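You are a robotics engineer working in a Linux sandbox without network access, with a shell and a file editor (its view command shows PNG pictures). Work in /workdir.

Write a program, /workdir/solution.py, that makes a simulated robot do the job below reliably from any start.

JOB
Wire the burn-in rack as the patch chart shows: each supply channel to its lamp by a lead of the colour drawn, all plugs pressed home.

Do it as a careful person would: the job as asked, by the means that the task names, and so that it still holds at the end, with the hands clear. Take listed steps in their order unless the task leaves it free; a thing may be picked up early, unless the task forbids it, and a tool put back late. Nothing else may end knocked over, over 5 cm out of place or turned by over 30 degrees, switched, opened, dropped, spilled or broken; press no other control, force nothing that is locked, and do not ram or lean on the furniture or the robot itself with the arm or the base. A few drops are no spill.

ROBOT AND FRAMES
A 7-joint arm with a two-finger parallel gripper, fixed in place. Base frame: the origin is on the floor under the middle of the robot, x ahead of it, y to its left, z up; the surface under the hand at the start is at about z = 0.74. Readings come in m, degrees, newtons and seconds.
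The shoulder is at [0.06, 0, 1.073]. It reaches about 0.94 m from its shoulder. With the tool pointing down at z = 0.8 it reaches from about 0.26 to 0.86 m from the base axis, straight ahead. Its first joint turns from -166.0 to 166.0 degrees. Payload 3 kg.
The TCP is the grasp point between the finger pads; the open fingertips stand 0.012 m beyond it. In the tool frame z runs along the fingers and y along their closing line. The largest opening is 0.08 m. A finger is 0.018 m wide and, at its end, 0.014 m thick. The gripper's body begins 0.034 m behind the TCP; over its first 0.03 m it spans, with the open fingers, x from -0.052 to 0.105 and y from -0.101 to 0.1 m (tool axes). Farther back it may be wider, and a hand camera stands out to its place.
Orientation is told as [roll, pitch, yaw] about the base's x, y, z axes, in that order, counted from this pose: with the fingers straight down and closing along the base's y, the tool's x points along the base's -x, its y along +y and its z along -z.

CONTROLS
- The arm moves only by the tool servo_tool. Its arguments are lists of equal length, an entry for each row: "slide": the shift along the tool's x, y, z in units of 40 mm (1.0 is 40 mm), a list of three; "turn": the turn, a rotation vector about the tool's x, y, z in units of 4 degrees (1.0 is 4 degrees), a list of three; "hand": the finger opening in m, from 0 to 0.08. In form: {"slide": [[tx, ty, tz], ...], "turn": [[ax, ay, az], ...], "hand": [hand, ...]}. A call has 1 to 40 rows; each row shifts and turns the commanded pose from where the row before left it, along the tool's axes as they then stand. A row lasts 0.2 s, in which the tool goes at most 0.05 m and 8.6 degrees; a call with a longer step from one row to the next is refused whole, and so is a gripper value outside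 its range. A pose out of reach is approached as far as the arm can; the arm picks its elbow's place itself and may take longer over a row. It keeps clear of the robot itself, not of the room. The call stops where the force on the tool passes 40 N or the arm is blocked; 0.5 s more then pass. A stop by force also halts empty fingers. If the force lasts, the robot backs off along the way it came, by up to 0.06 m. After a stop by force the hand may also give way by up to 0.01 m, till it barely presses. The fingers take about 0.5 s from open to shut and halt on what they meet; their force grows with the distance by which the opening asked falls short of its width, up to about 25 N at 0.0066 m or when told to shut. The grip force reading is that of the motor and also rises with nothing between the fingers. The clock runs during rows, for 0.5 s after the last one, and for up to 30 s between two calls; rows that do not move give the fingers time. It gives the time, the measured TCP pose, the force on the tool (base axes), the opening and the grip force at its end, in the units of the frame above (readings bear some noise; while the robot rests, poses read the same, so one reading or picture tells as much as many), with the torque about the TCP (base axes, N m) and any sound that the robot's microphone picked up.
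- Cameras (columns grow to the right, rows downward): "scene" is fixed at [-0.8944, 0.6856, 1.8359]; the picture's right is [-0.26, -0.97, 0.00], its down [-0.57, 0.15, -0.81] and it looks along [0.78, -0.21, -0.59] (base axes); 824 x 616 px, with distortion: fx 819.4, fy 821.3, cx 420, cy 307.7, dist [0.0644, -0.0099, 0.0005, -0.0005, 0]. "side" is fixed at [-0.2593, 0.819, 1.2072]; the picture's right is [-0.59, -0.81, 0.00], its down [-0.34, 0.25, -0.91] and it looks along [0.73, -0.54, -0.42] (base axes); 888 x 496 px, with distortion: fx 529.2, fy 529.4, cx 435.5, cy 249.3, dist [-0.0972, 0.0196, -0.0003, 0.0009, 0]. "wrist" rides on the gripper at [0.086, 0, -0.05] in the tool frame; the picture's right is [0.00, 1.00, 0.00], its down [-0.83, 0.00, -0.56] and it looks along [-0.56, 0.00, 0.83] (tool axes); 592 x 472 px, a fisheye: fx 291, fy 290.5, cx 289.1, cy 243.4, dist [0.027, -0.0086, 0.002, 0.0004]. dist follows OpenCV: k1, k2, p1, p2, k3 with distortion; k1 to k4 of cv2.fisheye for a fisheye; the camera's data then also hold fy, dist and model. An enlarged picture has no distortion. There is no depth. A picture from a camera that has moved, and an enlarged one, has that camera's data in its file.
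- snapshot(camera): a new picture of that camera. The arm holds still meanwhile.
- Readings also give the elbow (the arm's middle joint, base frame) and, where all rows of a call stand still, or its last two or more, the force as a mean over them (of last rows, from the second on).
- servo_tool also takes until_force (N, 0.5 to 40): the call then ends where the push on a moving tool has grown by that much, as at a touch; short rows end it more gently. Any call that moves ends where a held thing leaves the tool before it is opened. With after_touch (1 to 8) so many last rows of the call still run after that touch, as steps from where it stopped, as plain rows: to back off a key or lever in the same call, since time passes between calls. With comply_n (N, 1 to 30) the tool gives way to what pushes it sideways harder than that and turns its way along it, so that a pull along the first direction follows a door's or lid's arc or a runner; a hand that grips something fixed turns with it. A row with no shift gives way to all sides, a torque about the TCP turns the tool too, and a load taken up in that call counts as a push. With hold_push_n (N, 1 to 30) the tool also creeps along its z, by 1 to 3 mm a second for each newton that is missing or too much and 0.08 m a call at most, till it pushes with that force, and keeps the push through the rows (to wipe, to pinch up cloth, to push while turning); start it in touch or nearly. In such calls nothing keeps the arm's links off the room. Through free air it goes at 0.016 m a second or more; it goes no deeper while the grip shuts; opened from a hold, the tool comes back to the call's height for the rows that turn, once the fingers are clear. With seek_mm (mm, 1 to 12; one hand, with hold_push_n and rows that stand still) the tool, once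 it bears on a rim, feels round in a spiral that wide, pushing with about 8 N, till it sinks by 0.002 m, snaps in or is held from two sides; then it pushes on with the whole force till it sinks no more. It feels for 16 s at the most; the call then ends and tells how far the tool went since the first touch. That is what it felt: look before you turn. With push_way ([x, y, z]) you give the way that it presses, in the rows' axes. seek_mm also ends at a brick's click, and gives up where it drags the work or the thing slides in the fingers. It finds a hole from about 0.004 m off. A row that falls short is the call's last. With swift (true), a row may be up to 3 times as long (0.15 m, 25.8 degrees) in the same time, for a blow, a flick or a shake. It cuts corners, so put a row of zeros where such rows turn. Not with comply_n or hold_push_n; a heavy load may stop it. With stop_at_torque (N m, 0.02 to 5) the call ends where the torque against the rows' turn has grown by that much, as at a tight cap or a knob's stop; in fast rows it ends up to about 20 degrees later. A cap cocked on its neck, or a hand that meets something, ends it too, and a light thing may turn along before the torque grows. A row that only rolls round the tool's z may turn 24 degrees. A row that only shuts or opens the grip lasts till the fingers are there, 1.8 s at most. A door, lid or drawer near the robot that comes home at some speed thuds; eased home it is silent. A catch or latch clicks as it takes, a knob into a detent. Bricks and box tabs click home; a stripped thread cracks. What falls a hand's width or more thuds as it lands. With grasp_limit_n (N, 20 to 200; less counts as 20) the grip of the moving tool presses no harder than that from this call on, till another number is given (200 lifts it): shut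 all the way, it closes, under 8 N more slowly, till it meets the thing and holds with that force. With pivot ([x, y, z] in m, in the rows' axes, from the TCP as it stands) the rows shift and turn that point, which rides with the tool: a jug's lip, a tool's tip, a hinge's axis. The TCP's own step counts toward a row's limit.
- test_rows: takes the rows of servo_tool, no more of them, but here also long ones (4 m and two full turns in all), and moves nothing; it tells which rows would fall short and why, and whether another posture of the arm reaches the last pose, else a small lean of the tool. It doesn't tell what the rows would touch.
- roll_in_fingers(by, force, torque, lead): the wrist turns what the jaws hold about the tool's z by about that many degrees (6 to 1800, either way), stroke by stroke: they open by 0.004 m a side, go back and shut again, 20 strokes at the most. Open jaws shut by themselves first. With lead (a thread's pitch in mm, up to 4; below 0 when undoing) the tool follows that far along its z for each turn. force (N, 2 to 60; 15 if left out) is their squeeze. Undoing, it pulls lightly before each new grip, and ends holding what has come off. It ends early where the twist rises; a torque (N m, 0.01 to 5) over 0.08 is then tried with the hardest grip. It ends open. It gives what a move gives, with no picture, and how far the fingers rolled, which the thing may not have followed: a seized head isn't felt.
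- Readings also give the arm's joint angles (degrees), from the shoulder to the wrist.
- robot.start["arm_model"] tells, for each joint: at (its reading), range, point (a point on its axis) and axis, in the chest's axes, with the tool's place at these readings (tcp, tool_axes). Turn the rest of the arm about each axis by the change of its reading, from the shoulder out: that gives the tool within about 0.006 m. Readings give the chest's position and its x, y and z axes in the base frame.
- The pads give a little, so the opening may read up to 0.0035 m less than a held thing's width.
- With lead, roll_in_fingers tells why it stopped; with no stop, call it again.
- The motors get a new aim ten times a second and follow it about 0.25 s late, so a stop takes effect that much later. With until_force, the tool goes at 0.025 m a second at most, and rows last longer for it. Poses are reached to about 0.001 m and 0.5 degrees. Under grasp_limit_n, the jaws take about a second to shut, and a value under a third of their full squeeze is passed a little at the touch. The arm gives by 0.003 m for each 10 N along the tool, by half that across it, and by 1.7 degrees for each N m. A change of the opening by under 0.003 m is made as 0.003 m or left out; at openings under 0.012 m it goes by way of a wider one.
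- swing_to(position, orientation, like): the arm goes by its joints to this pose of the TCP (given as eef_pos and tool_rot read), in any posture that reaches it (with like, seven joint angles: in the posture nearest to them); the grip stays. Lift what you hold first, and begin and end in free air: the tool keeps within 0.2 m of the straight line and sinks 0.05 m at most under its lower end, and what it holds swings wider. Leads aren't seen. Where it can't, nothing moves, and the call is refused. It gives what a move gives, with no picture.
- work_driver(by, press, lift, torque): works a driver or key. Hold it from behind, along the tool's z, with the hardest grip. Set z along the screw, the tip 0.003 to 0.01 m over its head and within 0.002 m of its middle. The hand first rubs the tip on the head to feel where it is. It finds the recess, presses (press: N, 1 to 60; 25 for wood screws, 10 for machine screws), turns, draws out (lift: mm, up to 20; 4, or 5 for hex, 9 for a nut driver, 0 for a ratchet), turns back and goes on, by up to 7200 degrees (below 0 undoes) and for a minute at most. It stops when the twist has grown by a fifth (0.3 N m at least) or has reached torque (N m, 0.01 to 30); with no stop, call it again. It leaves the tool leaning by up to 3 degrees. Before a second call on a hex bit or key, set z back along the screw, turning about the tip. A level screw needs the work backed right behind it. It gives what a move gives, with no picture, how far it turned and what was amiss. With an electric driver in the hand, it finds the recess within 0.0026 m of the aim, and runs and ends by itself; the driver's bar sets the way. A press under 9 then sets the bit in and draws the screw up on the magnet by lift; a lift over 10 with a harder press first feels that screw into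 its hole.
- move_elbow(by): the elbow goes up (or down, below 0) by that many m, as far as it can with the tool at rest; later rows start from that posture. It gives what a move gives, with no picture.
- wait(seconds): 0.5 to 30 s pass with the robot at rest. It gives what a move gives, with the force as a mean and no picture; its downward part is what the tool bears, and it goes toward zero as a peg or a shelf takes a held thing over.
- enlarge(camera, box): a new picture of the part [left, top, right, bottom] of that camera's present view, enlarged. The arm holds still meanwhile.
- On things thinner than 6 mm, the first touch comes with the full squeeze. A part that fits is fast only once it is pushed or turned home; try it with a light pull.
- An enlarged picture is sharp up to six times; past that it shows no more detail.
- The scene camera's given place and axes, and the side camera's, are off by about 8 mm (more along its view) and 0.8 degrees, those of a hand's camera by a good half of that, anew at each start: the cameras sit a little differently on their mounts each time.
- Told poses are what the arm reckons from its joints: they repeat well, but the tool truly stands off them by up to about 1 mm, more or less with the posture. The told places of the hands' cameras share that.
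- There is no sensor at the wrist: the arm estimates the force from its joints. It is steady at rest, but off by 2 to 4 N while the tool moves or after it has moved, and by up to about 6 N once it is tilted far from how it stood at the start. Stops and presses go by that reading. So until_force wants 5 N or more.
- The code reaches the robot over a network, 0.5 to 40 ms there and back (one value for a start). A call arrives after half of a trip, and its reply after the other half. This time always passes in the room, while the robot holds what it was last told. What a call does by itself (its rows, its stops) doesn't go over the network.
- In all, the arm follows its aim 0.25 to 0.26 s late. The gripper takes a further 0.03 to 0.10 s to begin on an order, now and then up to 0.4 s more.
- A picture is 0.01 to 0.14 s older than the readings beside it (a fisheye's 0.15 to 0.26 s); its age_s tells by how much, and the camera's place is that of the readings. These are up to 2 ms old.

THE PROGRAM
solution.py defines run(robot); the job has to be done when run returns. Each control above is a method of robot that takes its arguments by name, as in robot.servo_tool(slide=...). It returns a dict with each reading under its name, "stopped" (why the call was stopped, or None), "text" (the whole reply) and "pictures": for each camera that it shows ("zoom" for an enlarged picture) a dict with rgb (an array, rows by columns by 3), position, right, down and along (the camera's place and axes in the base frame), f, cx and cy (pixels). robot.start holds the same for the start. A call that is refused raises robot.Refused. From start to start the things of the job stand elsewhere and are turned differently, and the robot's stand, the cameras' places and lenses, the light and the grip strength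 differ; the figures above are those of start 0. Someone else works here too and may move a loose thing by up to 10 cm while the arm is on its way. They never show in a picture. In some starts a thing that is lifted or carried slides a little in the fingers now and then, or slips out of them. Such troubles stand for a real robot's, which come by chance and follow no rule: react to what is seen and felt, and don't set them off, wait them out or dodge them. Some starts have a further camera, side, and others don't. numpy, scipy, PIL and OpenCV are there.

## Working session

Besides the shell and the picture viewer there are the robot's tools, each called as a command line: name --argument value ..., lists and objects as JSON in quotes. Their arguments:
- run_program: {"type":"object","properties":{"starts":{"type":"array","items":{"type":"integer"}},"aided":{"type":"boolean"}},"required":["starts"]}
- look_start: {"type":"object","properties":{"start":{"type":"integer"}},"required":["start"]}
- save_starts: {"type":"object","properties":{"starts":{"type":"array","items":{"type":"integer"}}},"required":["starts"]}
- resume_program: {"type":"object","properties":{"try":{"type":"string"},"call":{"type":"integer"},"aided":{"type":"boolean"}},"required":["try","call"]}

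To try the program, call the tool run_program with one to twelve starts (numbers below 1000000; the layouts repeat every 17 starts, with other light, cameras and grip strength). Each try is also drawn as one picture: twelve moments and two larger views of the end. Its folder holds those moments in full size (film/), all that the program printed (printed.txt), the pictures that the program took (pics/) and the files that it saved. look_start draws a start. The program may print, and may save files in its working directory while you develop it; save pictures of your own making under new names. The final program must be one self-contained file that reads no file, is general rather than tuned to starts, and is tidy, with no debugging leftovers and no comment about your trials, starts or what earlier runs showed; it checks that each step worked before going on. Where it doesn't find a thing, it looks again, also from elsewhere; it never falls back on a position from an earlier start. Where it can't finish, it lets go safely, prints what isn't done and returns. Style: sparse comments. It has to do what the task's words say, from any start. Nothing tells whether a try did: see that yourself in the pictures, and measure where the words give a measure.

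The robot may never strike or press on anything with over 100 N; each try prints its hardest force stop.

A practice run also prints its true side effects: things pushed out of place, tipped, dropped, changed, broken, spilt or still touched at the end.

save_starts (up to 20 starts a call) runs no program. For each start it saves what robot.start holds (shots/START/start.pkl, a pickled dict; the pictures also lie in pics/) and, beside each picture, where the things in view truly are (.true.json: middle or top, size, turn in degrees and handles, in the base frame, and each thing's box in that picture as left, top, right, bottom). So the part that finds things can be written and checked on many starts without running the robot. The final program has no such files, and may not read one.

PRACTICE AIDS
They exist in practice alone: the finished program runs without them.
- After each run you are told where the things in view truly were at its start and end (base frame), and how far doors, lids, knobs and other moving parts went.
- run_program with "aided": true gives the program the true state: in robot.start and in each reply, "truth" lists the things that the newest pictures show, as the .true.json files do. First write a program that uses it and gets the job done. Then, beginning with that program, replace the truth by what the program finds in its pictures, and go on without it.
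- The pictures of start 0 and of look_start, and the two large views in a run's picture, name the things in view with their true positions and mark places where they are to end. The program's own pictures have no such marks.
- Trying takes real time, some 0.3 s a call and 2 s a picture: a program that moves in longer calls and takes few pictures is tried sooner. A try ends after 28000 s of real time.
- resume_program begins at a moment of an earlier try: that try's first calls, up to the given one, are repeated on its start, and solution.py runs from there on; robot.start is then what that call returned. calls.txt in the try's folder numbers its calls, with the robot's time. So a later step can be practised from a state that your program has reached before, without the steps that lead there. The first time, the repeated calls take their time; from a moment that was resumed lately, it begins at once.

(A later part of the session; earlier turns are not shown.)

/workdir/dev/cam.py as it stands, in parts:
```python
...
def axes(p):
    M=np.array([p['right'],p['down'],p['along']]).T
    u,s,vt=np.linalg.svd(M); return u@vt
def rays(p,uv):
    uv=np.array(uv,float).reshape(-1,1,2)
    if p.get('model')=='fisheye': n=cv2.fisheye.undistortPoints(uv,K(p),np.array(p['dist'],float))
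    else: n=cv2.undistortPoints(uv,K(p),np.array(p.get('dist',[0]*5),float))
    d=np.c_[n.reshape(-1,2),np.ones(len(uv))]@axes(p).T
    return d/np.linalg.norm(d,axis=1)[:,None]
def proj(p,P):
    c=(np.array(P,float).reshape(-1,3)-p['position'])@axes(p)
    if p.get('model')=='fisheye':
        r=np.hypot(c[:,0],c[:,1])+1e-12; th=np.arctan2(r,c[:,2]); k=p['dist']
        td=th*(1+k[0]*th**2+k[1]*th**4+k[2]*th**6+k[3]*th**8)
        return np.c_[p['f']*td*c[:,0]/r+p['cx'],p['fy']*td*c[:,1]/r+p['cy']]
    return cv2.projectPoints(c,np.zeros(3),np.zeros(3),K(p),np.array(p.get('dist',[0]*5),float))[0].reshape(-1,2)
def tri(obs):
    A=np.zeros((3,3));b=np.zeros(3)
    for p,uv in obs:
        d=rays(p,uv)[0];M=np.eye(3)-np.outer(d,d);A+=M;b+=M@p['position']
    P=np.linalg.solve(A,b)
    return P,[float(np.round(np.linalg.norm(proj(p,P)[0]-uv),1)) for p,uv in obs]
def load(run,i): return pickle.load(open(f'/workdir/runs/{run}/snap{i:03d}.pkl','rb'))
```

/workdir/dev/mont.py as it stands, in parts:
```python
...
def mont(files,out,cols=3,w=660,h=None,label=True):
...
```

View /workdir/view/a.png

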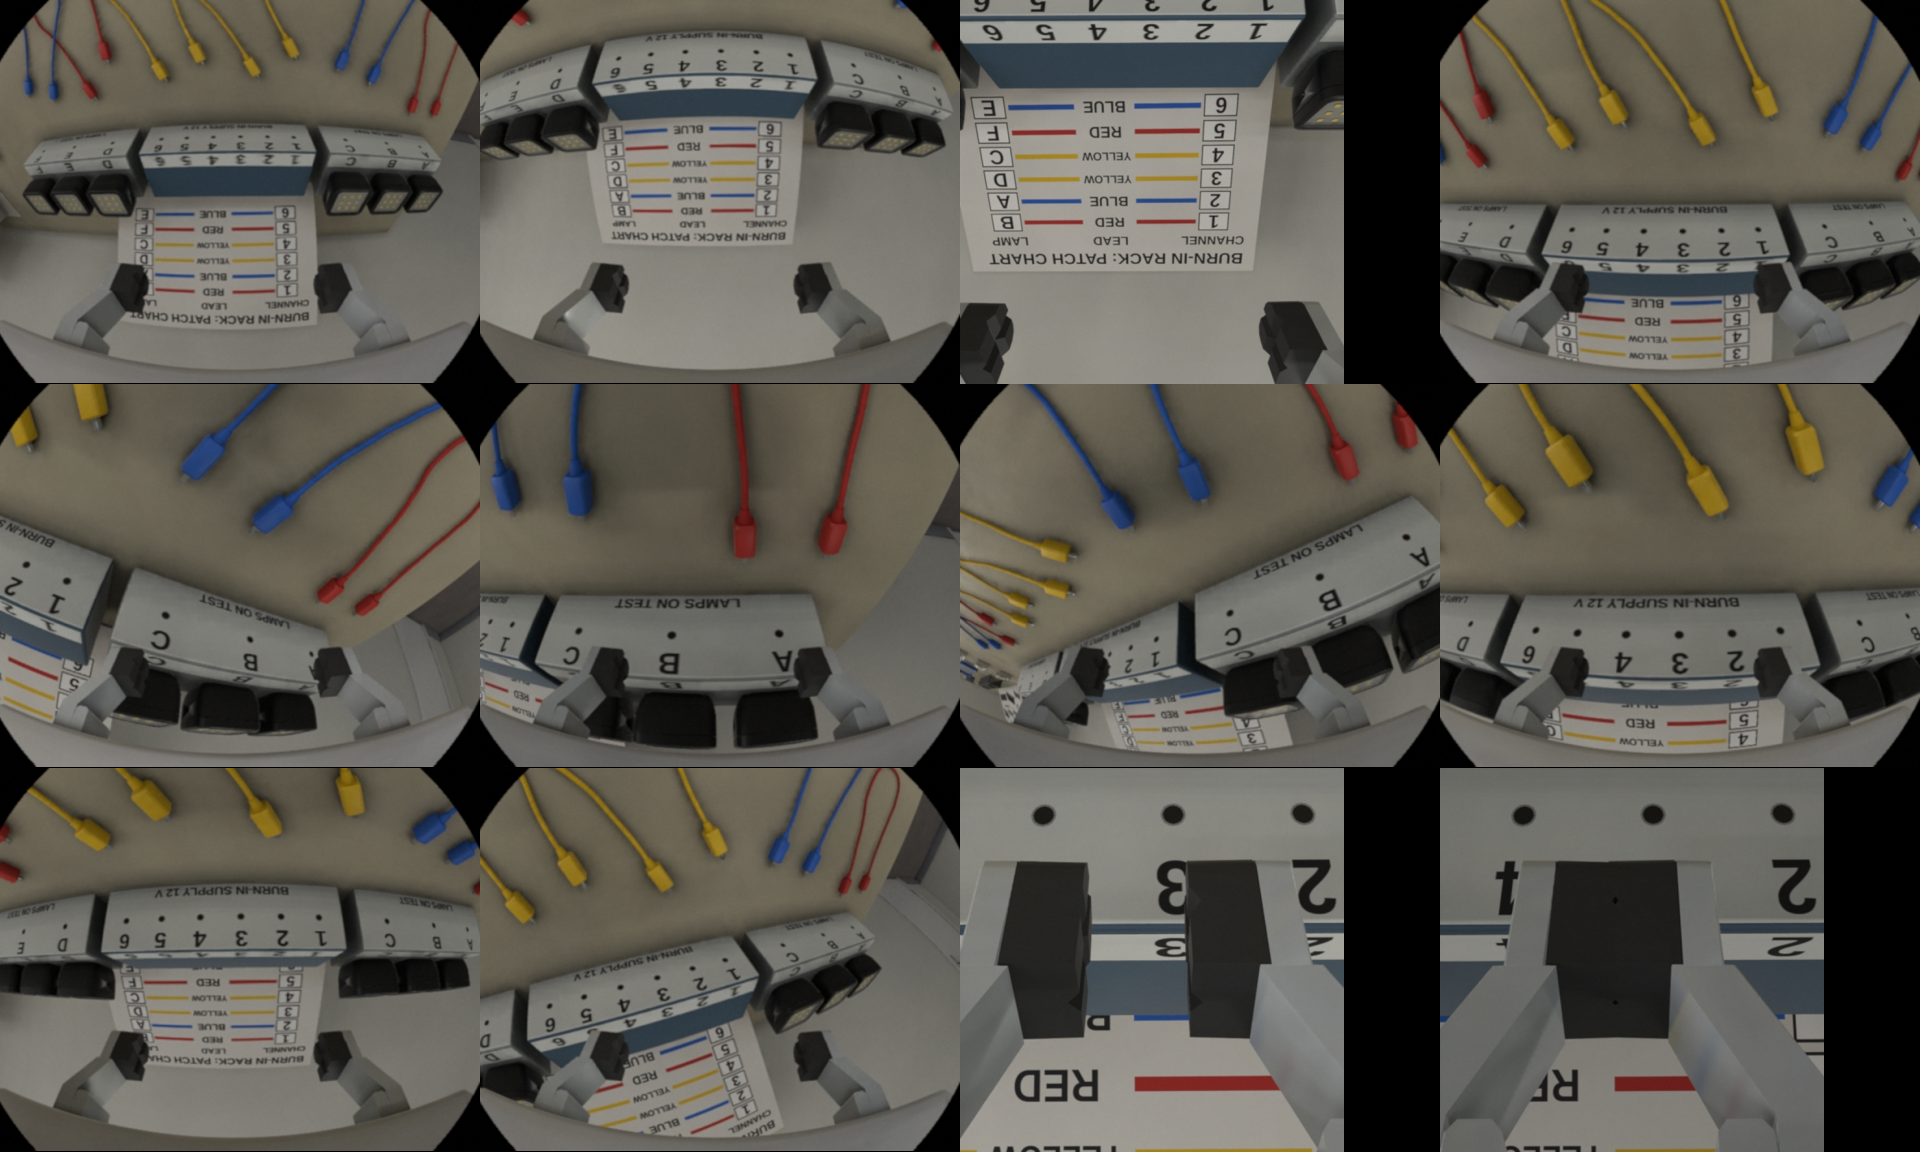

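```bash
cd /workdir/dev; cat > ba.py <<'EOF'
from cam import *
from scipy.optimize import least_squares
from scipy.spatial.transform import Rotation as Rot
import sys
OFF=np.array([365,280,195,105,63,21,-21,-63,-105,-195,-280,-365])/1000
def dots(p,k=21):
    g=cv2.cvtColor(p['rgb'],cv2.COLOR_RGB2GRAY).astype(np.float32)
    g=cv2.GaussianBlur(g,(0,0),0.6)
    bg=cv2.morphologyEx(g,cv2.MORPH_CLOSE,np.ones((k,k),np.uint8))
    dark=1-g/np.maximum(bg,1)
    m=((dark>0.35)&(bg>40)).astype(np.uint8)
    n,l,st,c=cv2.connectedComponentsWithStats(m)
    out=[]
    for i in range(1,n):
        x,y,w,h,a=st[i]
        if 4<=a<k*k*0.7 and a>0.5*w*h and max(w,h)<2.6*min(w,h) and x>2 and y>2 and x+w<g.shape[1]-2 and y+h<g.shape[0]-2:
            sub=np.clip(dark[y-2:y+h+2,x-2:x+w+2]-0.15,0,None); yy,xx=np.mgrid[y-2:y+h+2,x-2:x+w+2]
            out.append(((sub*xx).sum()/sub.sum(),(sub*yy).sum()/sub.sum(),a))
    return np.array(out).reshape(-1,3)
def fix(p,x):
    q=dict(p);A=axes(p); q['position']=p['position']+p['R']@x[:3]
    A=A@Rot.from_rotvec(x[3:6]).as_matrix(); q['right'],q['down'],q['along']=A.T; return q
def socks(r):
    n=np.array([np.cos(r[2]),np.sin(r[2]),0]);t=np.array([-n[1],n[0],0])
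    return np.array([r[0],r[1],r[3]])+OFF[:,None]*t
def find(p):
    D=dots(p);d=rays(p,D[:,:2]);ok=d[:,2]<-0.2;d=d[ok]
    Q=(p['position']+d*((0.78-p['position'][2])/d[:,2])[:,None])[:,:2]
    best=(0,)
    for i in range(len(Q)):
      for j in range(len(Q)):
        v=Q[j]-Q[i];L=np.linalg.norm(v)
        if abs(L-0.21)<0.02:
            c=(Q[i]+Q[j])/2;M=c+OFF[:,None]*v/0.21
            e=np.linalg.norm(M[:,None]-Q[None],axis=2).min(1);s=np.exp(-(e/0.005)**2).sum()
            yaw=np.arctan2(-v[0],v[1])
            if s>best[0] and c@[np.cos(yaw),np.sin(yaw)]>0: best=(s,c,yaw)
    return best
def calib(run,idx=range(3,14),verbose=True,loose=0.0004):
    S=[load(run,i) for i in idx]
    s,c,yaw=find(S[0]); r=np.array([*c,yaw,0.78]);x=np.zeros(6)
    D=[dots(p) for p in S]
    for gate in (0.012,0.004,0.002):
        obs=[]
        for p,d in zip(S,D):
            q=fix(p,x);P=socks(r);uv=proj(q,P);dist=np.linalg.norm(P-q['position'],axis=1)
            e=np.linalg.norm(uv[:,None]-d[None,:,:2],axis=2);j=e.argmin(1);ok=(e.min(1)*dist/p['f']<gate)&(dist<0.4)
            obs.append((np.where(ok)[0],d[j[ok],:2]))
        def res(v):
            out=[v[:3]/0.005,v[3:6]/0.01];P=socks(v[6:10])
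            for k,(p,(i,uv)) in enumerate(zip(S,obs)):
                w=v[10+6*k:16+6*k];out+= [(proj(fix(p,v[:6]+w),P[i])-uv).ravel()/0.3,w[:3]/loose,w[3:]/0.0008]
            return np.concatenate(out)
        sol=least_squares(res,np.r_[x,r,np.zeros(6*len(S))],loss='soft_l1',x_scale=1e-3);x=sol.x[:6];r=sol.x[6:10]
    if verbose:
        cov=np.sqrt(np.diag(np.linalg.inv(sol.jac.T@sol.jac)))
        print(run,'score %.1f'%s,'x',x[:3]*1000,np.degrees(x[3:]),'sd',cov[:3]*1000,'rack',r[[0,1,3]],np.degrees(r[2]),'n',sum(len(o[0]) for o in obs),'rms',np.sqrt(np.mean(sol.fun**2)))
        print(' per view mm',np.round(sol.x[10:].reshape(-1,6)[:,:3]*1000,1).tolist())
        P=socks(r);E=[[] for _ in P]
        for k,(p,(i,uv)) in enumerate(zip(S,obs)):
            for a,b in zip(i,uv): E[a].append((fix(p,x+sol.x[10+6*k:16+6*k]),b))
        n=np.array([np.cos(r[2]),np.sin(r[2]),0]);t=np.array([-n[1],n[0],0])
        print(' sock dev',[np.round(np.array([t,n,[0,0,1]])@(tri(e)[0]-P[a])*1000,1).tolist() for a,e in enumerate(E) if len(e)>1])
        M=np.array([np.r_[p['R'].T@(p['position']-p['p'])*1000,(p['R'].T@axes(p))[:,2]] for p in S]);print(' mount',M.mean(0),M.std(0))
    return x,r
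if __name__=='__main__':
  for s in (0,1,14,16):
    x,r=calib('003_start%d'%s)
EOF
time python3 ba.py
```

```text
003_start0 score 10.2 x [ 4.961   1.1318 -6.4934] [0.1845 0.2314 0.3806] sd [0.912  0.6225 1.1049] rack [0.5237 0.4409 0.7851] 45.046712749166275 n 73 rms 0.9622601651069916
 per view mm [[0.4, -0.1, 1.4], [-0.6, 0.9, -0.0], [0.1, 1.5, -0.1], [-0.3, 0.9, -0.3], [0.4, -1.3, 0.3], [0.4, 0.4, 0.8], [-0.0, -0.2, 0.1], [0.1, 0.3, -0.4], [-0.8, -1.1, -0.4], [-0.3, -0.5, -0.1], [0.1, -0.7, -0.1]]
 sock dev [[-0.4, -0.3, 0.3], [0.0, 0.1, -0.0], [0.1, -0.2, 0.0], [0.0, -0.1, -0.0], [0.0, -0.1, 0.1], [-0.0, -0.2, 0.1], [-0.1, 0.2, -0.1], [-0.0, 0.0, -0.0], [0.0, 0.1, -0.0], [0.1, 0.1, 0.1], [0.1, 0.1, -0.0], [-0.5, 0.8, -0.4]]
 mount [ 86.0621   0.5891 -50.9614  -0.5628   0.0003   0.8266] [0.2754 0.1794 0.2018 0.0005 0.0008 0.0004]
003_start1 score 9.8 x [ 1.1789  0.0464 -3.1444] [-0.1096  0.1371  0.2677] sd [0.7261 0.6922 0.7106] rack [0.559  0.4008 0.7841] 44.980938787173315 n 64 rms 0.831385583615648
 per view mm [[0.1, -1.0, 0.4], [0.8, -0.3, 0.4], [0.0, -0.5, 0.3], [0.0, 0.7, -0.4], [0.4, -0.1, 0.1], [-0.2, -1.6, -0.2], [-0.1, 0.8, 0.5], [-0.5, 0.4, -1.0], [0.0, 0.0, -0.0], [0.0, 0.2, -0.1], [-0.2, 0.3, -0.5]]
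 sock dev [[-0.2, -0.2, 0.3], [0.1, -0.1, 0.1], [0.1, 0.1, -0.1], [-0.1, -0.1, 0.0], [-0.1, -0.3, 0.1], [-0.0, 0.0, -0.0], [0.0, -0.1, 0.0], [0.1, -0.0, -0.0], [0.0, 0.1, -0.1], [-0.1, -0.0, 0.0], [-0.1, 0.1, 0.0]]
 mount [ 86.396   -0.7783 -51.1343  -0.5621   0.0006   0.8271] [0.3387 0.3065 0.291  0.0006 0.0007 0.0004]
003_start14 score 8.9 x [-1.8778  4.4411 -5.5572] [ 0.2033 -0.4585  0.4671] sd [1.071  0.8784 1.2312] rack [0.5602 0.5467 0.7848] 44.93132158559635 n 44 rms 1.0141995461747093
 per view mm [[-0.0, -0.0, 0.0], [0.0, -0.0, 0.0], [-0.1, -1.6, -0.1], [-0.0, -0.0, -0.0], [0.6, 1.4, 0.2], [-1.1, -1.2, 0.3], [-0.0, -0.0, 0.0], [0.3, 0.9, -0.2], [-0.3, -0.1, 0.0], [-0.2, -0.3, 0.1], [0.3, 1.0, -0.2]]
 sock dev [[-0.0, -0.3, 0.1], [-0.0, -0.1, 0.0], [-0.1, 0.1, -0.1], [0.1, 0.1, -0.1], [0.1, 0.2, -0.1], [-0.1, 0.5, -0.2], [-0.0, -0.0, 0.1], [0.2, -0.3, 0.2], [-0.1, 0.5, -0.2], [0.1, -0.5, 0.2]]
 mount [ 86.0159   0.5599 -50.7522  -0.5618   0.0009   0.8273] [0.223  0.1954 0.2471 0.0006 0.0007 0.0004]
003_start16 score 9.8 x [-2.2922 -1.031   3.801 ] [ 0.0314  0.3005 -0.105 ] sd [0.5946 0.6165 0.7773] rack [0.5596 0.4756 0.7841] 45.12922099044697 n 68 rms 1.0751291516340724
 per view mm [[-0.3, -0.2, 0.6], [0.4, -0.5, -0.1], [0.7, -0.7, 0.7], [0.1, 0.3, 0.3], [0.3, 0.5, -0.1], [-0.1, -1.2, 0.0], [-0.9, 0.1, 0.1], [0.5, 1.7, 0.2], [-0.3, -1.0, -0.4], [-0.0, 1.0, -0.9], [-0.9, 0.3, -0.6]]
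 sock dev [[-0.9, -0.8, 0.5], [0.2, 0.1, -0.1], [0.2, 0.2, -0.1], [-0.1, -0.0, 0.0], [-0.1, -0.2, 0.1], [0.0, -0.0, 0.0], [0.0, -0.1, 0.1], [0.0, -0.1, 0.0], [-0.0, -0.0, -0.0], [-0.1, -0.1, -0.1], [-0.1, 0.1, -0.0], [-0.0, 0.6, 0.1]]
 mount [ 85.9903  -0.5658 -50.8463  -0.5623   0.       0.8269] [0.2865 0.2037 0.2099 0.0005 0.0007 0.0003]
real	0m16.301s
user	0m30.461s
sys	0m0.144s
```

```bash
cd /workdir && cat > dev/base.py <<'EOF'
import pickle, time
import numpy as np, cv2
from scipy.spatial.transform import Rotation as Rot
np.set_printoptions(precision=4,suppress=True,linewidth=200)
R0 = np.diag([-1.0, 1.0, -1.0]); UP=np.array([0,0,1.])
LOG=open('log.txt','w')
def log(*a): print(*a,file=LOG,flush=True)
def rot_of(rpy): return Rot.from_euler('xyz', rpy, degrees=True).as_matrix() @ R0
def ori(yaw, tilt=0.0, roll=0.0):
    return Rot.from_euler('xyz', [roll, -tilt, yaw], degrees=True).as_matrix() @ R0
def hd(yaw): return np.array([np.cos(np.radians(yaw)), np.sin(np.radians(yaw)), 0])
class Arm:
    def __init__(s, robot):
        s.r = robot; s.take(robot.start); s.hand = 0.08; s.n = 0; s.cp=s.p.copy(); s.cR=s.R.copy()
    def take(s, rep):
        s.rep = rep; s.p = np.array(rep['eef_pos']); s.R = rot_of(rep['tool_rot']); return rep
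    def rows(s, p0, Rs, p, R, step=0.04, ang=7.0):
        rv = Rot.from_matrix(Rs.T @ R).as_rotvec()
        n = max(1, int(np.ceil(max(np.linalg.norm(p - p0) / step, np.degrees(np.linalg.norm(rv)) / ang))))
        sl, tu = [], []
        for i in range(n):
            Ri = Rs @ Rot.from_rotvec(rv * i / n).as_matrix()
            sl.append((Ri.T @ (p - p0) / n / 0.04).tolist()); tu.append((np.degrees(rv) / n / 4).tolist())
        return sl, tu
    def go(s, p=None, R=None, hand=None, step=0.04, ang=7.0, rest=0, tag='', **kw):
        p = s.cp if p is None else np.array(p, float); R = s.cR if R is None else R
        if hand is not None: s.hand = hand
        sl, tu = s.rows(s.cp, s.cR, p, R, step, ang)
        sl+= [[0,0,0]]*rest; tu+=[[0,0,0]]*rest
        t=time.time()
        rep = s.take(s.r.servo_tool(slide=sl, turn=tu, hand=[s.hand] * len(sl), **kw))
        log('go',tag, np.round(p,4), 'err', np.round((s.p-p)*1000,1), np.round(Rot.from_matrix(R.T@s.R).as_rotvec(degrees=True),1), 'F', rep['contact_force'], 'T',rep['wrist_torque'],'gap', rep['finger_gap'], rep['grip_force'], 'stop', rep['stopped'], 't', rep['time_s'], 'real %.1f'%(time.time()-t),[l for l in rep['text'].split('\n') if l.split(':')[0] not in KNOWN])
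        if rep['stopped'] or 'hold_push_n' in kw: s.cp, s.cR = s.p.copy(), s.R.copy()
        else: s.cp, s.cR = p, R
        return rep
    def snap(s, cam='wrist', box=None, tag=''):
        rep = s.r.snapshot(camera=cam) if box is None else s.r.enlarge(camera=cam, box=box)
        pic = rep['pictures'][cam if box is None else 'zoom']
        d = dict(pic); d['p'] = s.p.copy(); d['R'] = s.R.copy(); d['tag']=tag; d['truth']=rep.get('truth')
        pickle.dump(d, open('snap%03d.pkl' % s.n, 'wb')); s.n += 1
        log('snap', s.n-1, tag, [(x['name'][0],x['centre'],x['yaw'],x['tilt']) for x in (d['truth'] or []) if 'plug' in x['name'] and np.linalg.norm(s.p-x['centre'])<0.04])
        return d
    def side(s, P, half=0.05, cam='side', tag=''):
        p=s.r.start['pictures'][cam]; c=np.array([p['right'],p['down'],p['along']])@(P-p['position'])
        uv=cv2.projectPoints(c[None],np.zeros(3),np.zeros(3),np.array([[p['f'],0,p['cx']],[0,p['fy'],p['cy']],[0,0,1]]),np.array(p['dist']))[0].ravel(); h=half/c[2]*p['f']
        return s.snap(cam,[int(uv[0]-h),int(uv[1]-h),int(uv[0]+h),int(uv[1]+h)],tag)
KNOWN={'time_s','eef_pos','tool_rot','contact_force','wrist_torque','finger_gap','grip_force','joint angles','elbow',"joints allow a turn about the tool's z of",'chest position','chest axes'}
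EOF
cat > dev/e3.py <<'EOF'
def run(robot):
    a = Arm(robot)
    yaw = 45; n = hd(45); t = hd(135)
    C = np.array([0.5237,0.4409,0.785]); c = C - 0.12*n; c[2]=0
    for s_,d,z,dy,ti,ro in [(0,0,.90,0,10,0),(0.2,0.02,.86,30,15,0),(0.3,0.04,.84,0,15,0),(0.2,0.02,.87,-35,15,0),(0,0.04,.84,0,15,0),(0,-0.02,.90,0,45,0),(-0.2,0.02,.87,35,15,0),(-0.3,0.04,.84,0,15,0),(-0.2,0.02,.87,-30,15,0),(0,0,.92,0,15,25),(0,0,.92,0,15,-25)]:
        a.go(c + t*s_ + n*d+ [0,0,z], ori(yaw+dy,ti,ro), rest=3); a.snap(tag='cal')
    th=12; H=0.012*np.cos(np.radians(th))+0.009*np.sin(np.radians(th))+0.0007
    for P,py,off in [((0.205,0.532),81,0.105),((0.148,0.552),81,0.280)]:
        P=np.array([*P,0.74]); 
        a.go(P+[0,0,0.09]-0.0*hd(py),ori(py,th),hand=0.03,rest=2); d=a.snap()
        T=min([x for x in d['truth'] if x['name']=='red plug' and x['centre'][2]<0.76],key=lambda x:np.linalg.norm(x['centre']-P))
        P=np.array([*T['centre'][:2],0.74]); py=T['yaw']+90
        G=P-0.002*hd(py)+[0,0,H]
        a.go(G+[0,0,0.03],ori(py,th),rest=2); a.snap(box=[229,230,349,350],tag='above')
        a.go(G,step=0.01,rest=2,tag='down'); a.snap(box=[239,270,339,370],tag='down'); a.side(G)
        a.go(hand=0.0,rest=2,tag='shut'); a.snap(box=[239,270,339,370],tag='shut')
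        a.go(G+[0,0,0.05],step=0.02,rest=2,tag='lift'); a.snap(box=[239,270,339,370],tag='lift'); a.side(a.p)
        S=C+off*t+[0,0,H-0.007]-0.017*n
        a.go(S-0.04*n+[0,0,0.01],ori(yaw,th),step=0.03,rest=2,tag='hover'); a.snap(); a.snap(box=[239,270,339,370],tag='hover')
        a.go(S-0.012*n,step=0.01,rest=2,tag='near'); a.snap(box=[239,270,339,370],tag='near'); a.side(a.p)
        for k in range(9):
            rep=a.go(a.cp+0.002*n,rest=2,tag='in%d'%k); log('   depth %.1f  force %.1f'%((a.p-S)@n*1000, np.array(rep['contact_force'])@n))
            if np.array(rep['contact_force'])@n<-28: break
        a.snap(box=[239,270,339,370],tag='pushed'); a.side(a.p)
        a.go(a.p.copy(),rest=1,tag='relax'); a.go(hand=0.022,rest=2,tag='open'); a.snap(box=[239,270,339,370],tag='open')
        a.go(a.cp+[0,0,0.04]-0.01*n,step=0.02,rest=2); a.snap(); a.side(S)
        a.go(a.cp+[0,0,0.06]-0.05*n); a.snap('side')
EOF
cat dev/base.py dev/e3.py > solution.py
```

```text
(no output)
```

run_program --starts '[0]' --aided true

```text
start 0: the program ran to its end; ended at 86 s after 96 calls; force stops 0; side effects: none; picture: runs/004_start0/film.png
truly, at the start (base frame, m): red patch lead middle [0.155, 0.42, 0.745]; red plug middle [0.148, 0.552, 0.747], turned -9.0 degrees; red plug middle [0.205, 0.532, 0.747], turned -9.0 degrees; blue patch lead middle [0.214, 0.389, 0.743]; blue plug middle [0.282, 0.497, 0.747], turned -44.0 degrees; blue plug middle [0.325, 0.453, 0.747], turned -46.0 degrees; yellow patch lead middle [0.349, 0.291, 0.744]; yellow plug middle [0.386, 0.415, 0.747], turned -31.0 degrees; yellow plug middle [0.438, 0.381, 0.747], turned -30.0 degrees; yellow patch lead middle [0.412, 0.244, 0.744]; yellow plug middle [0.491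, 0.344, 0.747], turned -50.0 degrees; yellow plug middle [0.528, 0.295, 0.747], turned -54.0 degrees; red patch lead middle [0.5, 0.126, 0.744]; red plug middle [0.567, 0.238, 0.747], turned -44.0 degrees; red plug middle [0.603, 0.193, 0.747], turned -46.0 degrees; blue patch lead middle [0.598, 0.093, 0.744]
truly, at the end (base frame, m): red patch lead middle [0.297, 0.482, 0.763]; red plug middle [0.317, 0.628, 0.782], turned -45.0 degrees; red plug middle [0.441, 0.505, 0.782], turned -45.0 degrees; blue patch lead middle [0.214, 0.39, 0.743]; blue plug middle [0.282, 0.497, 0.747], turned -45.0 degrees; blue plug middle [0.325, 0.453, 0.747], turned -46.0 degrees; yellow patch lead middle [0.349, 0.291, 0.744]; yellow plug middle [0.386, 0.415, 0.747], turned -31.0 degrees; yellow plug middle [0.438, 0.381, 0.747], turned -30.0 degrees; yellow patch lead middle [0.412, 0.244, 0.744]; yellow plug middle [0.491, 0.344, 0.747], turned -50.0 degrees; yellow plug middle [0.528, 0.295, 0.747], turned -54.0 degrees; red patch lead middle [0.5, 0.126, 0.744]; red plug middle [0.567, 0.238, 0.747], turned -44.0 degrees; red plug middle [0.603, 0.193, 0.747], turned -46.0 degrees; blue patch lead middle [0.598, 0.093, 0.744]
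```

```bash
cd /workdir; R=$(ls -d runs/* | tail -1); echo $R; grep -v "^snap [0-9]* cal" $R/log.txt | cut -c1-230 | sed 's/real [0-9.]* //; s/stop None //'; cd dev; python3 -c "
from ba import *
calib('$R'[5:],range(11))"
```

```text
runs/004_start0
go  [0.4388 0.356  0.9   ] err [ 0.1 -0.   0.2] [-0.1 -0.2  0.1] F [0.2, -2.4, 1.7] T [0.33, 0.07, 0.09] gap 0.08 0.0 t 2.6 ['mean force: [0.49, -2.04, 1.44]']
go  [0.3116 0.5116 0.86  ] err [ 0.   0.6 -0.1] [0.  0.1 0.1] F [1.7, -1.7, 0.5] T [0.13, 0.16, -0.05] gap 0.08 0.0 t 5.0 ['mean force: [1.13, -1.51, 0.39]']
go  [0.255  0.5965 0.84  ] err [0.  0.2 0.3] [ 0.1 -0.2 -0.1] F [1.1, -1.2, 0.5] T [-0.03, 0.04, 0.09] gap 0.08 0.0 t 7.1 ['mean force: [1.01, -1.25, 0.53]']
go  [0.3116 0.5116 0.87  ] err [-0.1 -0.   0.5] [ 0.   0.2 -0.2] F [1.5, -0.6, 0.6] T [-0.03, 0.16, 0.1] gap 0.08 0.1 t 9.3 ['mean force: [1.38, -1.19, 0.66]']
go  [0.4671 0.3843 0.84  ] err [0.2 0.3 0.1] [ 0.  -0.2 -0. ] F [-0.6, 0.1, 2.2] T [-0.08, -0.06, 0.15] gap 0.08 0.1 t 11.7 ['mean force: [-0.2, -0.07, 2.01]']
go  [0.4247 0.3419 0.9   ] err [0.2 0.5 0.3] [0.1 0.2 0.1] F [0.5, -0.6, 2.2] T [0.05, 0.39, 0.02] gap 0.08 0.2 t 15.7 ['mean force: [-0.22, -0.58, 1.98]']
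go  [0.5944 0.2288 0.87  ] err [-0.1 -0.9 -0.3] [-0.   0.2  0.2] F [1.4, -1.0, 0.6] T [0.07, -0.03, -0.06] gap 0.08 0.1 t 18.2 ['mean force: [1.62, -0.95, 0.74]']
go  [0.6793 0.1722 0.84  ] err [-0.6 -0.5 -0.3] [0.1 0.  0.1] F [-0.2, -2.6, 0.6] T [0.31, 0.08, -0.01] gap 0.08 0.1 t 20.4 ['mean force: [-0.15, -2.28, 0.7]']
go  [0.5944 0.2288 0.87  ] err [-0.  -0.4  0. ] [ 0.  -0.  -0.2] F [-1.5, -2.5, 0.7] T [0.2, -0.23, -0.11] gap 0.08 0.1 t 22.6 ['mean force: [-1.26, -2.21, 0.73]']
go  [0.4388 0.356  0.92  ] err [0.3 0.4 0.1] [0.  0.  0.1] F [2.1, -0.6, 0.3] T [0.05, 0.3, 0.04] gap 0.08 0.1 t 25.1 ['mean force: [1.5, -0.56, 0.24]']
go  [0.4388 0.356  0.92  ] err [0.7 0.2 0.8] [-0.2  0.1  0.3] F [-2.0, -1.8, 1.8] T [0.28, -0.18, 0.07] gap 0.08 0.1 t 27.9 ['mean force: [-1.76, -1.66, 1.39]']
go  [0.205 0.532 0.83 ] err [0.4 0.7 0.8] [-0.1 -0.1  0.4] F [0.2, -1.3, 0.7] T [-0.04, -0.06, -0.09] gap 0.0296 0.0 t 31.4 ['mean force: [0.42, -1.02, 0.43]']
snap 11  []
go  [0.2047 0.53   0.7843] err [0.  0.1 1. ] [-0.1 -0.  -0. ] F [0.1, -0.5, 1.9] T [0.01, -0.06, 0.07] gap 0.0296 0.0 t 32.8 ['mean force: [0.26, -0.58, 1.42]']
snap 12 above [('r', [0.205, 0.532, 0.747], -9.0, 90)]
go down [0.2047 0.53   0.7543] err [0.3 0.4 0.4] [-0.1 -0.  -0. ] F [-0.9, -0.8, 2.3] T [0.02, -0.03, 0.06] gap 0.0296 0.0 t 34.5 ['mean force: [-1.05, -0.68, 1.65]']
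snap 13 down [('r', [0.205, 0.532, 0.747], -9.0, 90)]
snap 14  [('r', [0.205, 0.532, 0.747], -9.0, 90)]
go shut [0.2047 0.53   0.7543] err [0.3 0.3 0.4] [-0.1 -0.  -0. ] F [-0.5, -0.8, 1.8] T [0.06, 0.07, 0.01] gap 0.0134 25.1 t 35.9 ['mean force: [-0.66, -0.81, 1.93]']
snap 15 shut [('r', [0.205, 0.532, 0.747], -9.0, 90)]
go lift [0.2047 0.53   0.8043] err [0.4 0.6 0.9] [-0.2  0.  -0. ] F [1.2, -2.6, 0.1] T [0.36, 0.08, -0.04] gap 0.0134 24.7 t 37.5 ['mean force: [0.93, -2.08, 0.3]']
snap 16 lift [('r', [0.205, 0.532, 0.798], -9.0, 90)]
snap 17  [('r', [0.205, 0.532, 0.798], -9.0, 90)]
go hover [0.4091 0.4748 0.8023] err [ 0.5 -0.  -0. ] [ 0.   0.3 -0. ] F [-1.7, -1.5, 2.0] T [0.12, -0.23, 0.07] gap 0.0134 25.3 t 40.1 ['mean force: [-1.11, -1.29, 1.67]']
snap 18  [('r', [0.411, 0.476, 0.795], -45.0, 90)]
snap 19 hover [('r', [0.411, 0.476, 0.795], -45.0, 90)]
go near [0.4289 0.4946 0.7923] err [-0.4 -0.  -0. ] [-0.1  0.3 -0.1] F [1.4, -2.5, 0.4] T [0.19, 0.01, 0.0] gap 0.0134 24.6 t 41.7 ['mean force: [1.19, -2.3, 0.49]']
snap 20 near [('r', [0.43, 0.496, 0.785], -45.0, 90)]
snap 21  [('r', [0.43, 0.496, 0.785], -45.0, 90)]
go in0 [0.4304 0.4961 0.7923] err [-0.1  0.1 -0. ] [-0.   0.3 -0.1] F [1.1, -2.0, 1.7] T [0.15, -0.05, -0.02] gap 0.0134 25.3 t 42.9 ['mean force: [0.98, -1.93, 1.63]']
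   depth -9.9  force -0.6
go in1 [0.4318 0.4975 0.7923] err [ 0.2 -0.1  0.7] [-0.   0.3 -0.1] F [0.5, -1.6, 0.2] T [0.07, -0.02, 0.08] gap 0.0134 24.5 t 44.0 ['mean force: [0.68, -1.76, 0.32]']
   depth -7.9  force -0.8
go in2 [0.4332 0.4989 0.7923] err [-0.7 -1.2  0.2] [ 0.   0.4 -0. ] F [-3.7, -6.7, 0.0] T [0.07, -0.09, 0.11] gap 0.0134 24.2 t 45.2 ['mean force: [-3.76, -6.73, 0.11]']
   depth -7.3  force -7.4
go in3 [0.4346 0.5003 0.7923] err [-0.3 -2.1 -1.7] [0.  0.8 0.1] F [-2.8, -7.8, -3.8] T [0.02, -0.05, -0.07] gap 0.0134 25.2 t 46.3 ['mean force: [-4.15, -8.27, -3.65]']
   depth -5.7  force -7.5
go in4 [0.436  0.5017 0.7923] err [-0.5 -2.3 -1.9] [0.  0.7 0.1] F [-2.9, -7.8, -2.7] T [-0.11, -0.02, -0.05] gap 0.0134 25.0 t 47.4 ['mean force: [-2.85, -7.94, -2.77]']
   depth -4.0  force -7.6
go in5 [0.4374 0.5031 0.7923] err [-1.2 -3.1 -1.7] [0.  0.9 0.1] F [-5.3, -10.2, -2.9] T [-0.07, 0.0, -0.12] gap 0.0134 25.3 t 48.5 ['mean force: [-5.17, -10.04, -2.96]']
   depth -3.1  force -11.0
go in6 [0.4388 0.5045 0.7923] err [-1.9 -3.7 -1.8] [0.  1.  0.1] F [-9.1, -13.7, -0.6] T [-0.08, 0.05, -0.09] gap 0.0134 24.8 t 49.7 ['mean force: [-9.04, -13.72, -0.68]']
   depth -2.0  force -16.1
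go in7 [0.4403 0.506  0.7923] err [-0.8 -2.5 -2. ] [0.  0.7 0.1] F [-5.2, -8.8, -2.1] T [-0.01, -0.17, -0.1] gap 0.0134 24.9 t 50.8 ['mean force: [-5.22, -8.86, -2.24]', 'heard: snap']
   depth 1.7  force -9.9
go in8 [0.4417 0.5074 0.7923] err [-2.1 -3.7 -1.9] [0.  0.9 0.1] F [-8.4, -14.1, -2.4] T [0.08, -0.11, -0.1] gap 0.0134 25.5 t 51.9 ['mean force: [-8.59, -14.02, -2.31]']
   depth 1.9  force -15.9
snap 22 pushed [('r', [0.441, 0.505, 0.783], -45.0, 88)]
snap 23  [('r', [0.441, 0.505, 0.783], -45.0, 88)]
go relax [0.4396 0.5037 0.7904] err [ 0.  -0.1 -0.2] [ 0.   0.4 -0. ] F [-2.8, -4.3, -1.9] T [0.05, -0.2, -0.07] gap 0.0134 24.9 t 52.9 []
go open [0.4396 0.5037 0.7904] err [0.3 0.8 0.9] [-0.3 -0.   0.1] F [-1.1, -1.7, 1.9] T [0.07, -0.04, -0.14] gap 0.0224 0.0 t 54.2 ['mean force: [-1.31, -2.02, 1.14]']
snap 24 open [('r', [0.441, 0.505, 0.782], -45.0, 89)]
go  [0.4325 0.4966 0.8304] err [0.3 0.8 0.3] [-0.3  0.  -0. ] F [0.2, -2.5, 0.7] T [0.2, 0.17, 0.0] gap 0.0224 0.2 t 55.8 ['mean force: [0.0, -2.41, 0.6]']
snap 25  []
snap 26  []
go  [0.3972 0.4613 0.8904] err [0.9 0.7 0.7] [-0.2 -0.1  0.1] F [0.4, -1.0, -0.2] T [0.0, 0.08, -0.2] gap 0.0224 0.0 t 56.8 []
snap 27  []
go  [0.148 0.552 0.83 ] err [0.5 1.3 1.4] [-0.1  0.2  0.1] F [0.5, -0.4, 0.6] T [0.1, 0.08, -0.05] gap 0.0304 0.0 t 59.2 ['mean force: [0.2, -0.32, 0.15]']
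snap 28  []
go  [0.1517 0.5511 0.7843] err [0.5 1.1 1.3] [-0.1  0.2  0.2] F [-0.6, -1.2, 0.0] T [0.08, -0.15, 0.01] gap 0.0304 0.1 t 61.1 ['mean force: [-0.42, -1.05, 0.17]']
snap 29 above [('r', [0.151, 0.553, 0.747], 20.0, 90)]
go down [0.1517 0.5511 0.7543] err [0.6 0.6 0.9] [-0.   0.2  0.3] F [1.4, -2.5, 0.9] T [0.06, 0.12, 0.06] gap 0.0304 0.1 t 62.9 ['mean force: [1.3, -2.35, 1.07]']
snap 30 down [('r', [0.151, 0.553, 0.747], 20.0, 90)]
snap 31  [('r', [0.151, 0.553, 0.747], 20.0, 90)]
go shut [0.1517 0.5511 0.7543] err [0.6 0.6 1. ] [-0.   0.2  0.3] F [1.3, -2.5, 1.1] T [0.06, 0.1, 0.03] gap 0.0134 25.1 t 64.3 ['mean force: [1.23, -2.46, 1.09]']
snap 32 shut [('r', [0.152, 0.553, 0.747], 20.0, 90)]
go lift [0.1517 0.5511 0.8043] err [0.4 1.1 1.3] [-0.   0.2  0.3] F [0.5, -0.7, -0.9] T [-0.01, 0.07, 0.02] gap 0.0134 24.7 t 65.9 ['mean force: [0.82, -0.22, -0.3]']
snap 33 lift [('r', [0.151, 0.554, 0.797], 20.0, 90)]
snap 34  [('r', [0.151, 0.554, 0.797], 20.0, 90)]
go hover [0.2854 0.5986 0.8023] err [0.6 0.3 0.7] [-0.1 -0.2 -0.2] F [-0.4, -1.3, 1.7] T [0.06, -0.01, -0.12] gap 0.0134 24.4 t 68.9 ['mean force: [0.15, -1.15, 0.92]']
snap 35  [('r', [0.287, 0.6, 0.795], -44.0, 90)]
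snap 36 hover [('r', [0.287, 0.6, 0.795], -44.0, 90)]
go near [0.3052 0.6184 0.7923] err [0.9 0.1 0.3] [-0.  -0.2  0.3] F [0.4, -0.7, -0.1] T [-0.16, -0.05, -0.06] gap 0.0134 24.8 t 70.5 ['mean force: [0.21, -0.76, 0.18]']
snap 37 near [('r', [0.307, 0.62, 0.784], -45.0, 90)]
snap 38  [('r', [0.307, 0.62, 0.784], -45.0, 90)]
go in0 [0.3066 0.6198 0.7923] err [ 0.8  0.1 -0. ] [-0.  -0.2  0.3] F [-1.0, -0.9, 0.6] T [0.02, -0.13, -0.01] gap 0.0134 24.9 t 71.7 ['mean force: [-0.93, -0.85, 0.81]']
   depth -9.4  force -1.3
go in1 [0.308  0.6212 0.7923] err [0.4 0.2 1. ] [-0.  -0.1  0.3] F [-2.1, -2.9, -0.4] T [0.16, -0.07, 0.05] gap 0.0134 24.4 t 72.8 ['mean force: [-2.01, -2.69, -0.1]']
   depth -7.6  force -3.5
go in2 [0.3094 0.6226 0.7923] err [ 0.4 -1.5 -1.3] [0.1 0.3 0.4] F [-1.2, -5.7, -2.5] T [0.04, -0.07, -0.2] gap 0.0134 24.9 t 74.0 ['mean force: [-2.98, -6.45, -0.59]']
   depth -6.8  force -4.9
go in3 [0.3109 0.624  0.7923] err [ 0.1 -1.5 -1.2] [0.1 0.4 0.4] F [-3.0, -9.1, -1.4] T [0.08, -0.2, -0.24] gap 0.0134 24.7 t 75.1 ['mean force: [-3.16, -8.57, -1.28]']
   depth -5.0  force -8.6
go in4 [0.3123 0.6255 0.7923] err [-0.1 -2.1 -1.3] [0.1 0.5 0.3] F [-3.0, -10.0, -0.7] T [0.0, -0.01, -0.13] gap 0.0134 24.9 t 76.2 ['mean force: [-2.91, -10.06, -0.72]']
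   depth -3.5  force -9.2
go in5 [0.3137 0.6269 0.7923] err [-1.  -3.  -1.3] [0.2 0.6 0.3] F [-4.6, -12.8, -0.1] T [0.06, 0.07, -0.17] gap 0.0134 25.3 t 77.3 ['mean force: [-4.48, -12.69, -0.07]']
   depth -2.8  force -12.3
go in6 [0.3151 0.6283 0.7923] err [-0.  -2.  -1.4] [0.1 0.5 0.3] F [-2.7, -10.6, -0.4] T [0.11, 0.08, -0.03] gap 0.0134 24.9 t 78.5 ['mean force: [-3.22, -11.12, -0.41]', 'heard: snap']
   depth 0.6  force -9.4
go in7 [0.3165 0.6297 0.7923] err [-0.6 -2.5 -1.3] [0.1 0.5 0.3] F [-2.8, -9.7, -0.7] T [0.09, 0.19, 0.01] gap 0.0134 25.3 t 79.6 ['mean force: [-2.71, -9.74, -0.8]']
   depth 1.8  force -8.8
go in8 [0.3179 0.6311 0.7923] err [-2.  -3.8 -1.3] [0.1 0.6 0.2] F [-7.9, -16.0, 1.2] T [0.08, 0.2, 0.01] gap 0.0134 24.8 t 80.7 ['mean force: [-7.8, -16.13, 1.26]']
   depth 1.9  force -16.9
snap 39 pushed [('r', [0.317, 0.628, 0.783], -45.0, 88)]
snap 40  [('r', [0.317, 0.628, 0.783], -45.0, 88)]
go relax [0.3159 0.6273 0.791 ] err [ 0.  -0.1 -0.1] [-0.1  0.2  0.2] F [-2.0, -3.8, 0.0] T [0.09, 0.16, 0.1] gap 0.0134 25.0 t 81.7 []
go open [0.3159 0.6273 0.791 ] err [ 0.1 -0.2 -0.1] [-0.1  0.2  0.1] F [1.3, -1.3, 1.9] T [0.17, 0.13, 0.07] gap 0.0224 0.1 t 83.5 ['mean force: [1.22, -1.34, 1.77]']
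snap 41 open [('r', [0.317, 0.628, 0.782], -45.0, 89)]
go  [0.3088 0.6202 0.831 ] err [1.1 1.2 0.6] [-0.1  0.2  0.1] F [-0.5, -0.1, 0.7] T [-0.06, 0.07, -0.14] gap 0.0224 0.0 t 85.0 ['mean force: [-0.58, -0.17, 0.87]']
snap 42  []
snap 43  []
go  [0.2735 0.5849 0.891 ] err [0.7 0.6 0.5] [-0.1  0.2  0.1] F [0.2, 0.3, 0.7] T [-0.1, 0.03, -0.16] gap 0.0224 0.1 t 86.2 []
snap 44  []
004_start0 score 8.8 x [ 5.2654  0.7717 -4.4249] [0.2562 0.2063 0.549 ] sd [0.4655 0.4326 0.6025] rack [0.5238 0.4404 0.7826] 44.99358017607744 n 80 rms 0.19580257462112594
 per view mm [[-0.1, 0.1, 0.1], [0.0, -0.0, -0.2], [-0.1, -0.1, 0.1], [0.3, -0.0, 0.1], [-0.0, 0.1, -0.1], [-0.0, -0.0, 0.1], [0.1, -0.0, -0.1], [-0.1, 0.1, 0.1], [0.2, -0.2, 0.1], [-0.0, 0.0, -0.3], [-0.2, 0.1, 0.0]]
 sock dev [[0.0, 0.0, -0.0], [-0.0, 0.0, -0.0], [0.0, -0.0, -0.0], [-0.0, 0.0, 0.0], [0.0, 0.0, 0.0], [0.0, -0.0, 0.0], [-0.0, -0.0, 0.0], [-0.0, -0.0, -0.0], [0.0, -0.0, 0.0], [0.0, -0.0, 0.0], [-0.0, -0.0, 0.0], [-0.0, 0.1, -0.0]]
 mount [ 85.9288   0.7408 -50.9599  -0.563   -0.0002   0.8265] [0.231  0.1727 0.2523 0.0005 0.0008 0.0003]
```

```bash
cd /workdir; python3 - <<'EOF'
import sys; sys.path.insert(0,'dev')
from cam import *; from mont import mont
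ims=[load('004_start0',i)['rgb'][:,:,::-1] for i in (11,13,15,14,18,19,20,21,22,23,24,25,26,27,42,44)]
mont(ims,'view/a.png',4,490,400)
EOF
```

```text
(no output)
```

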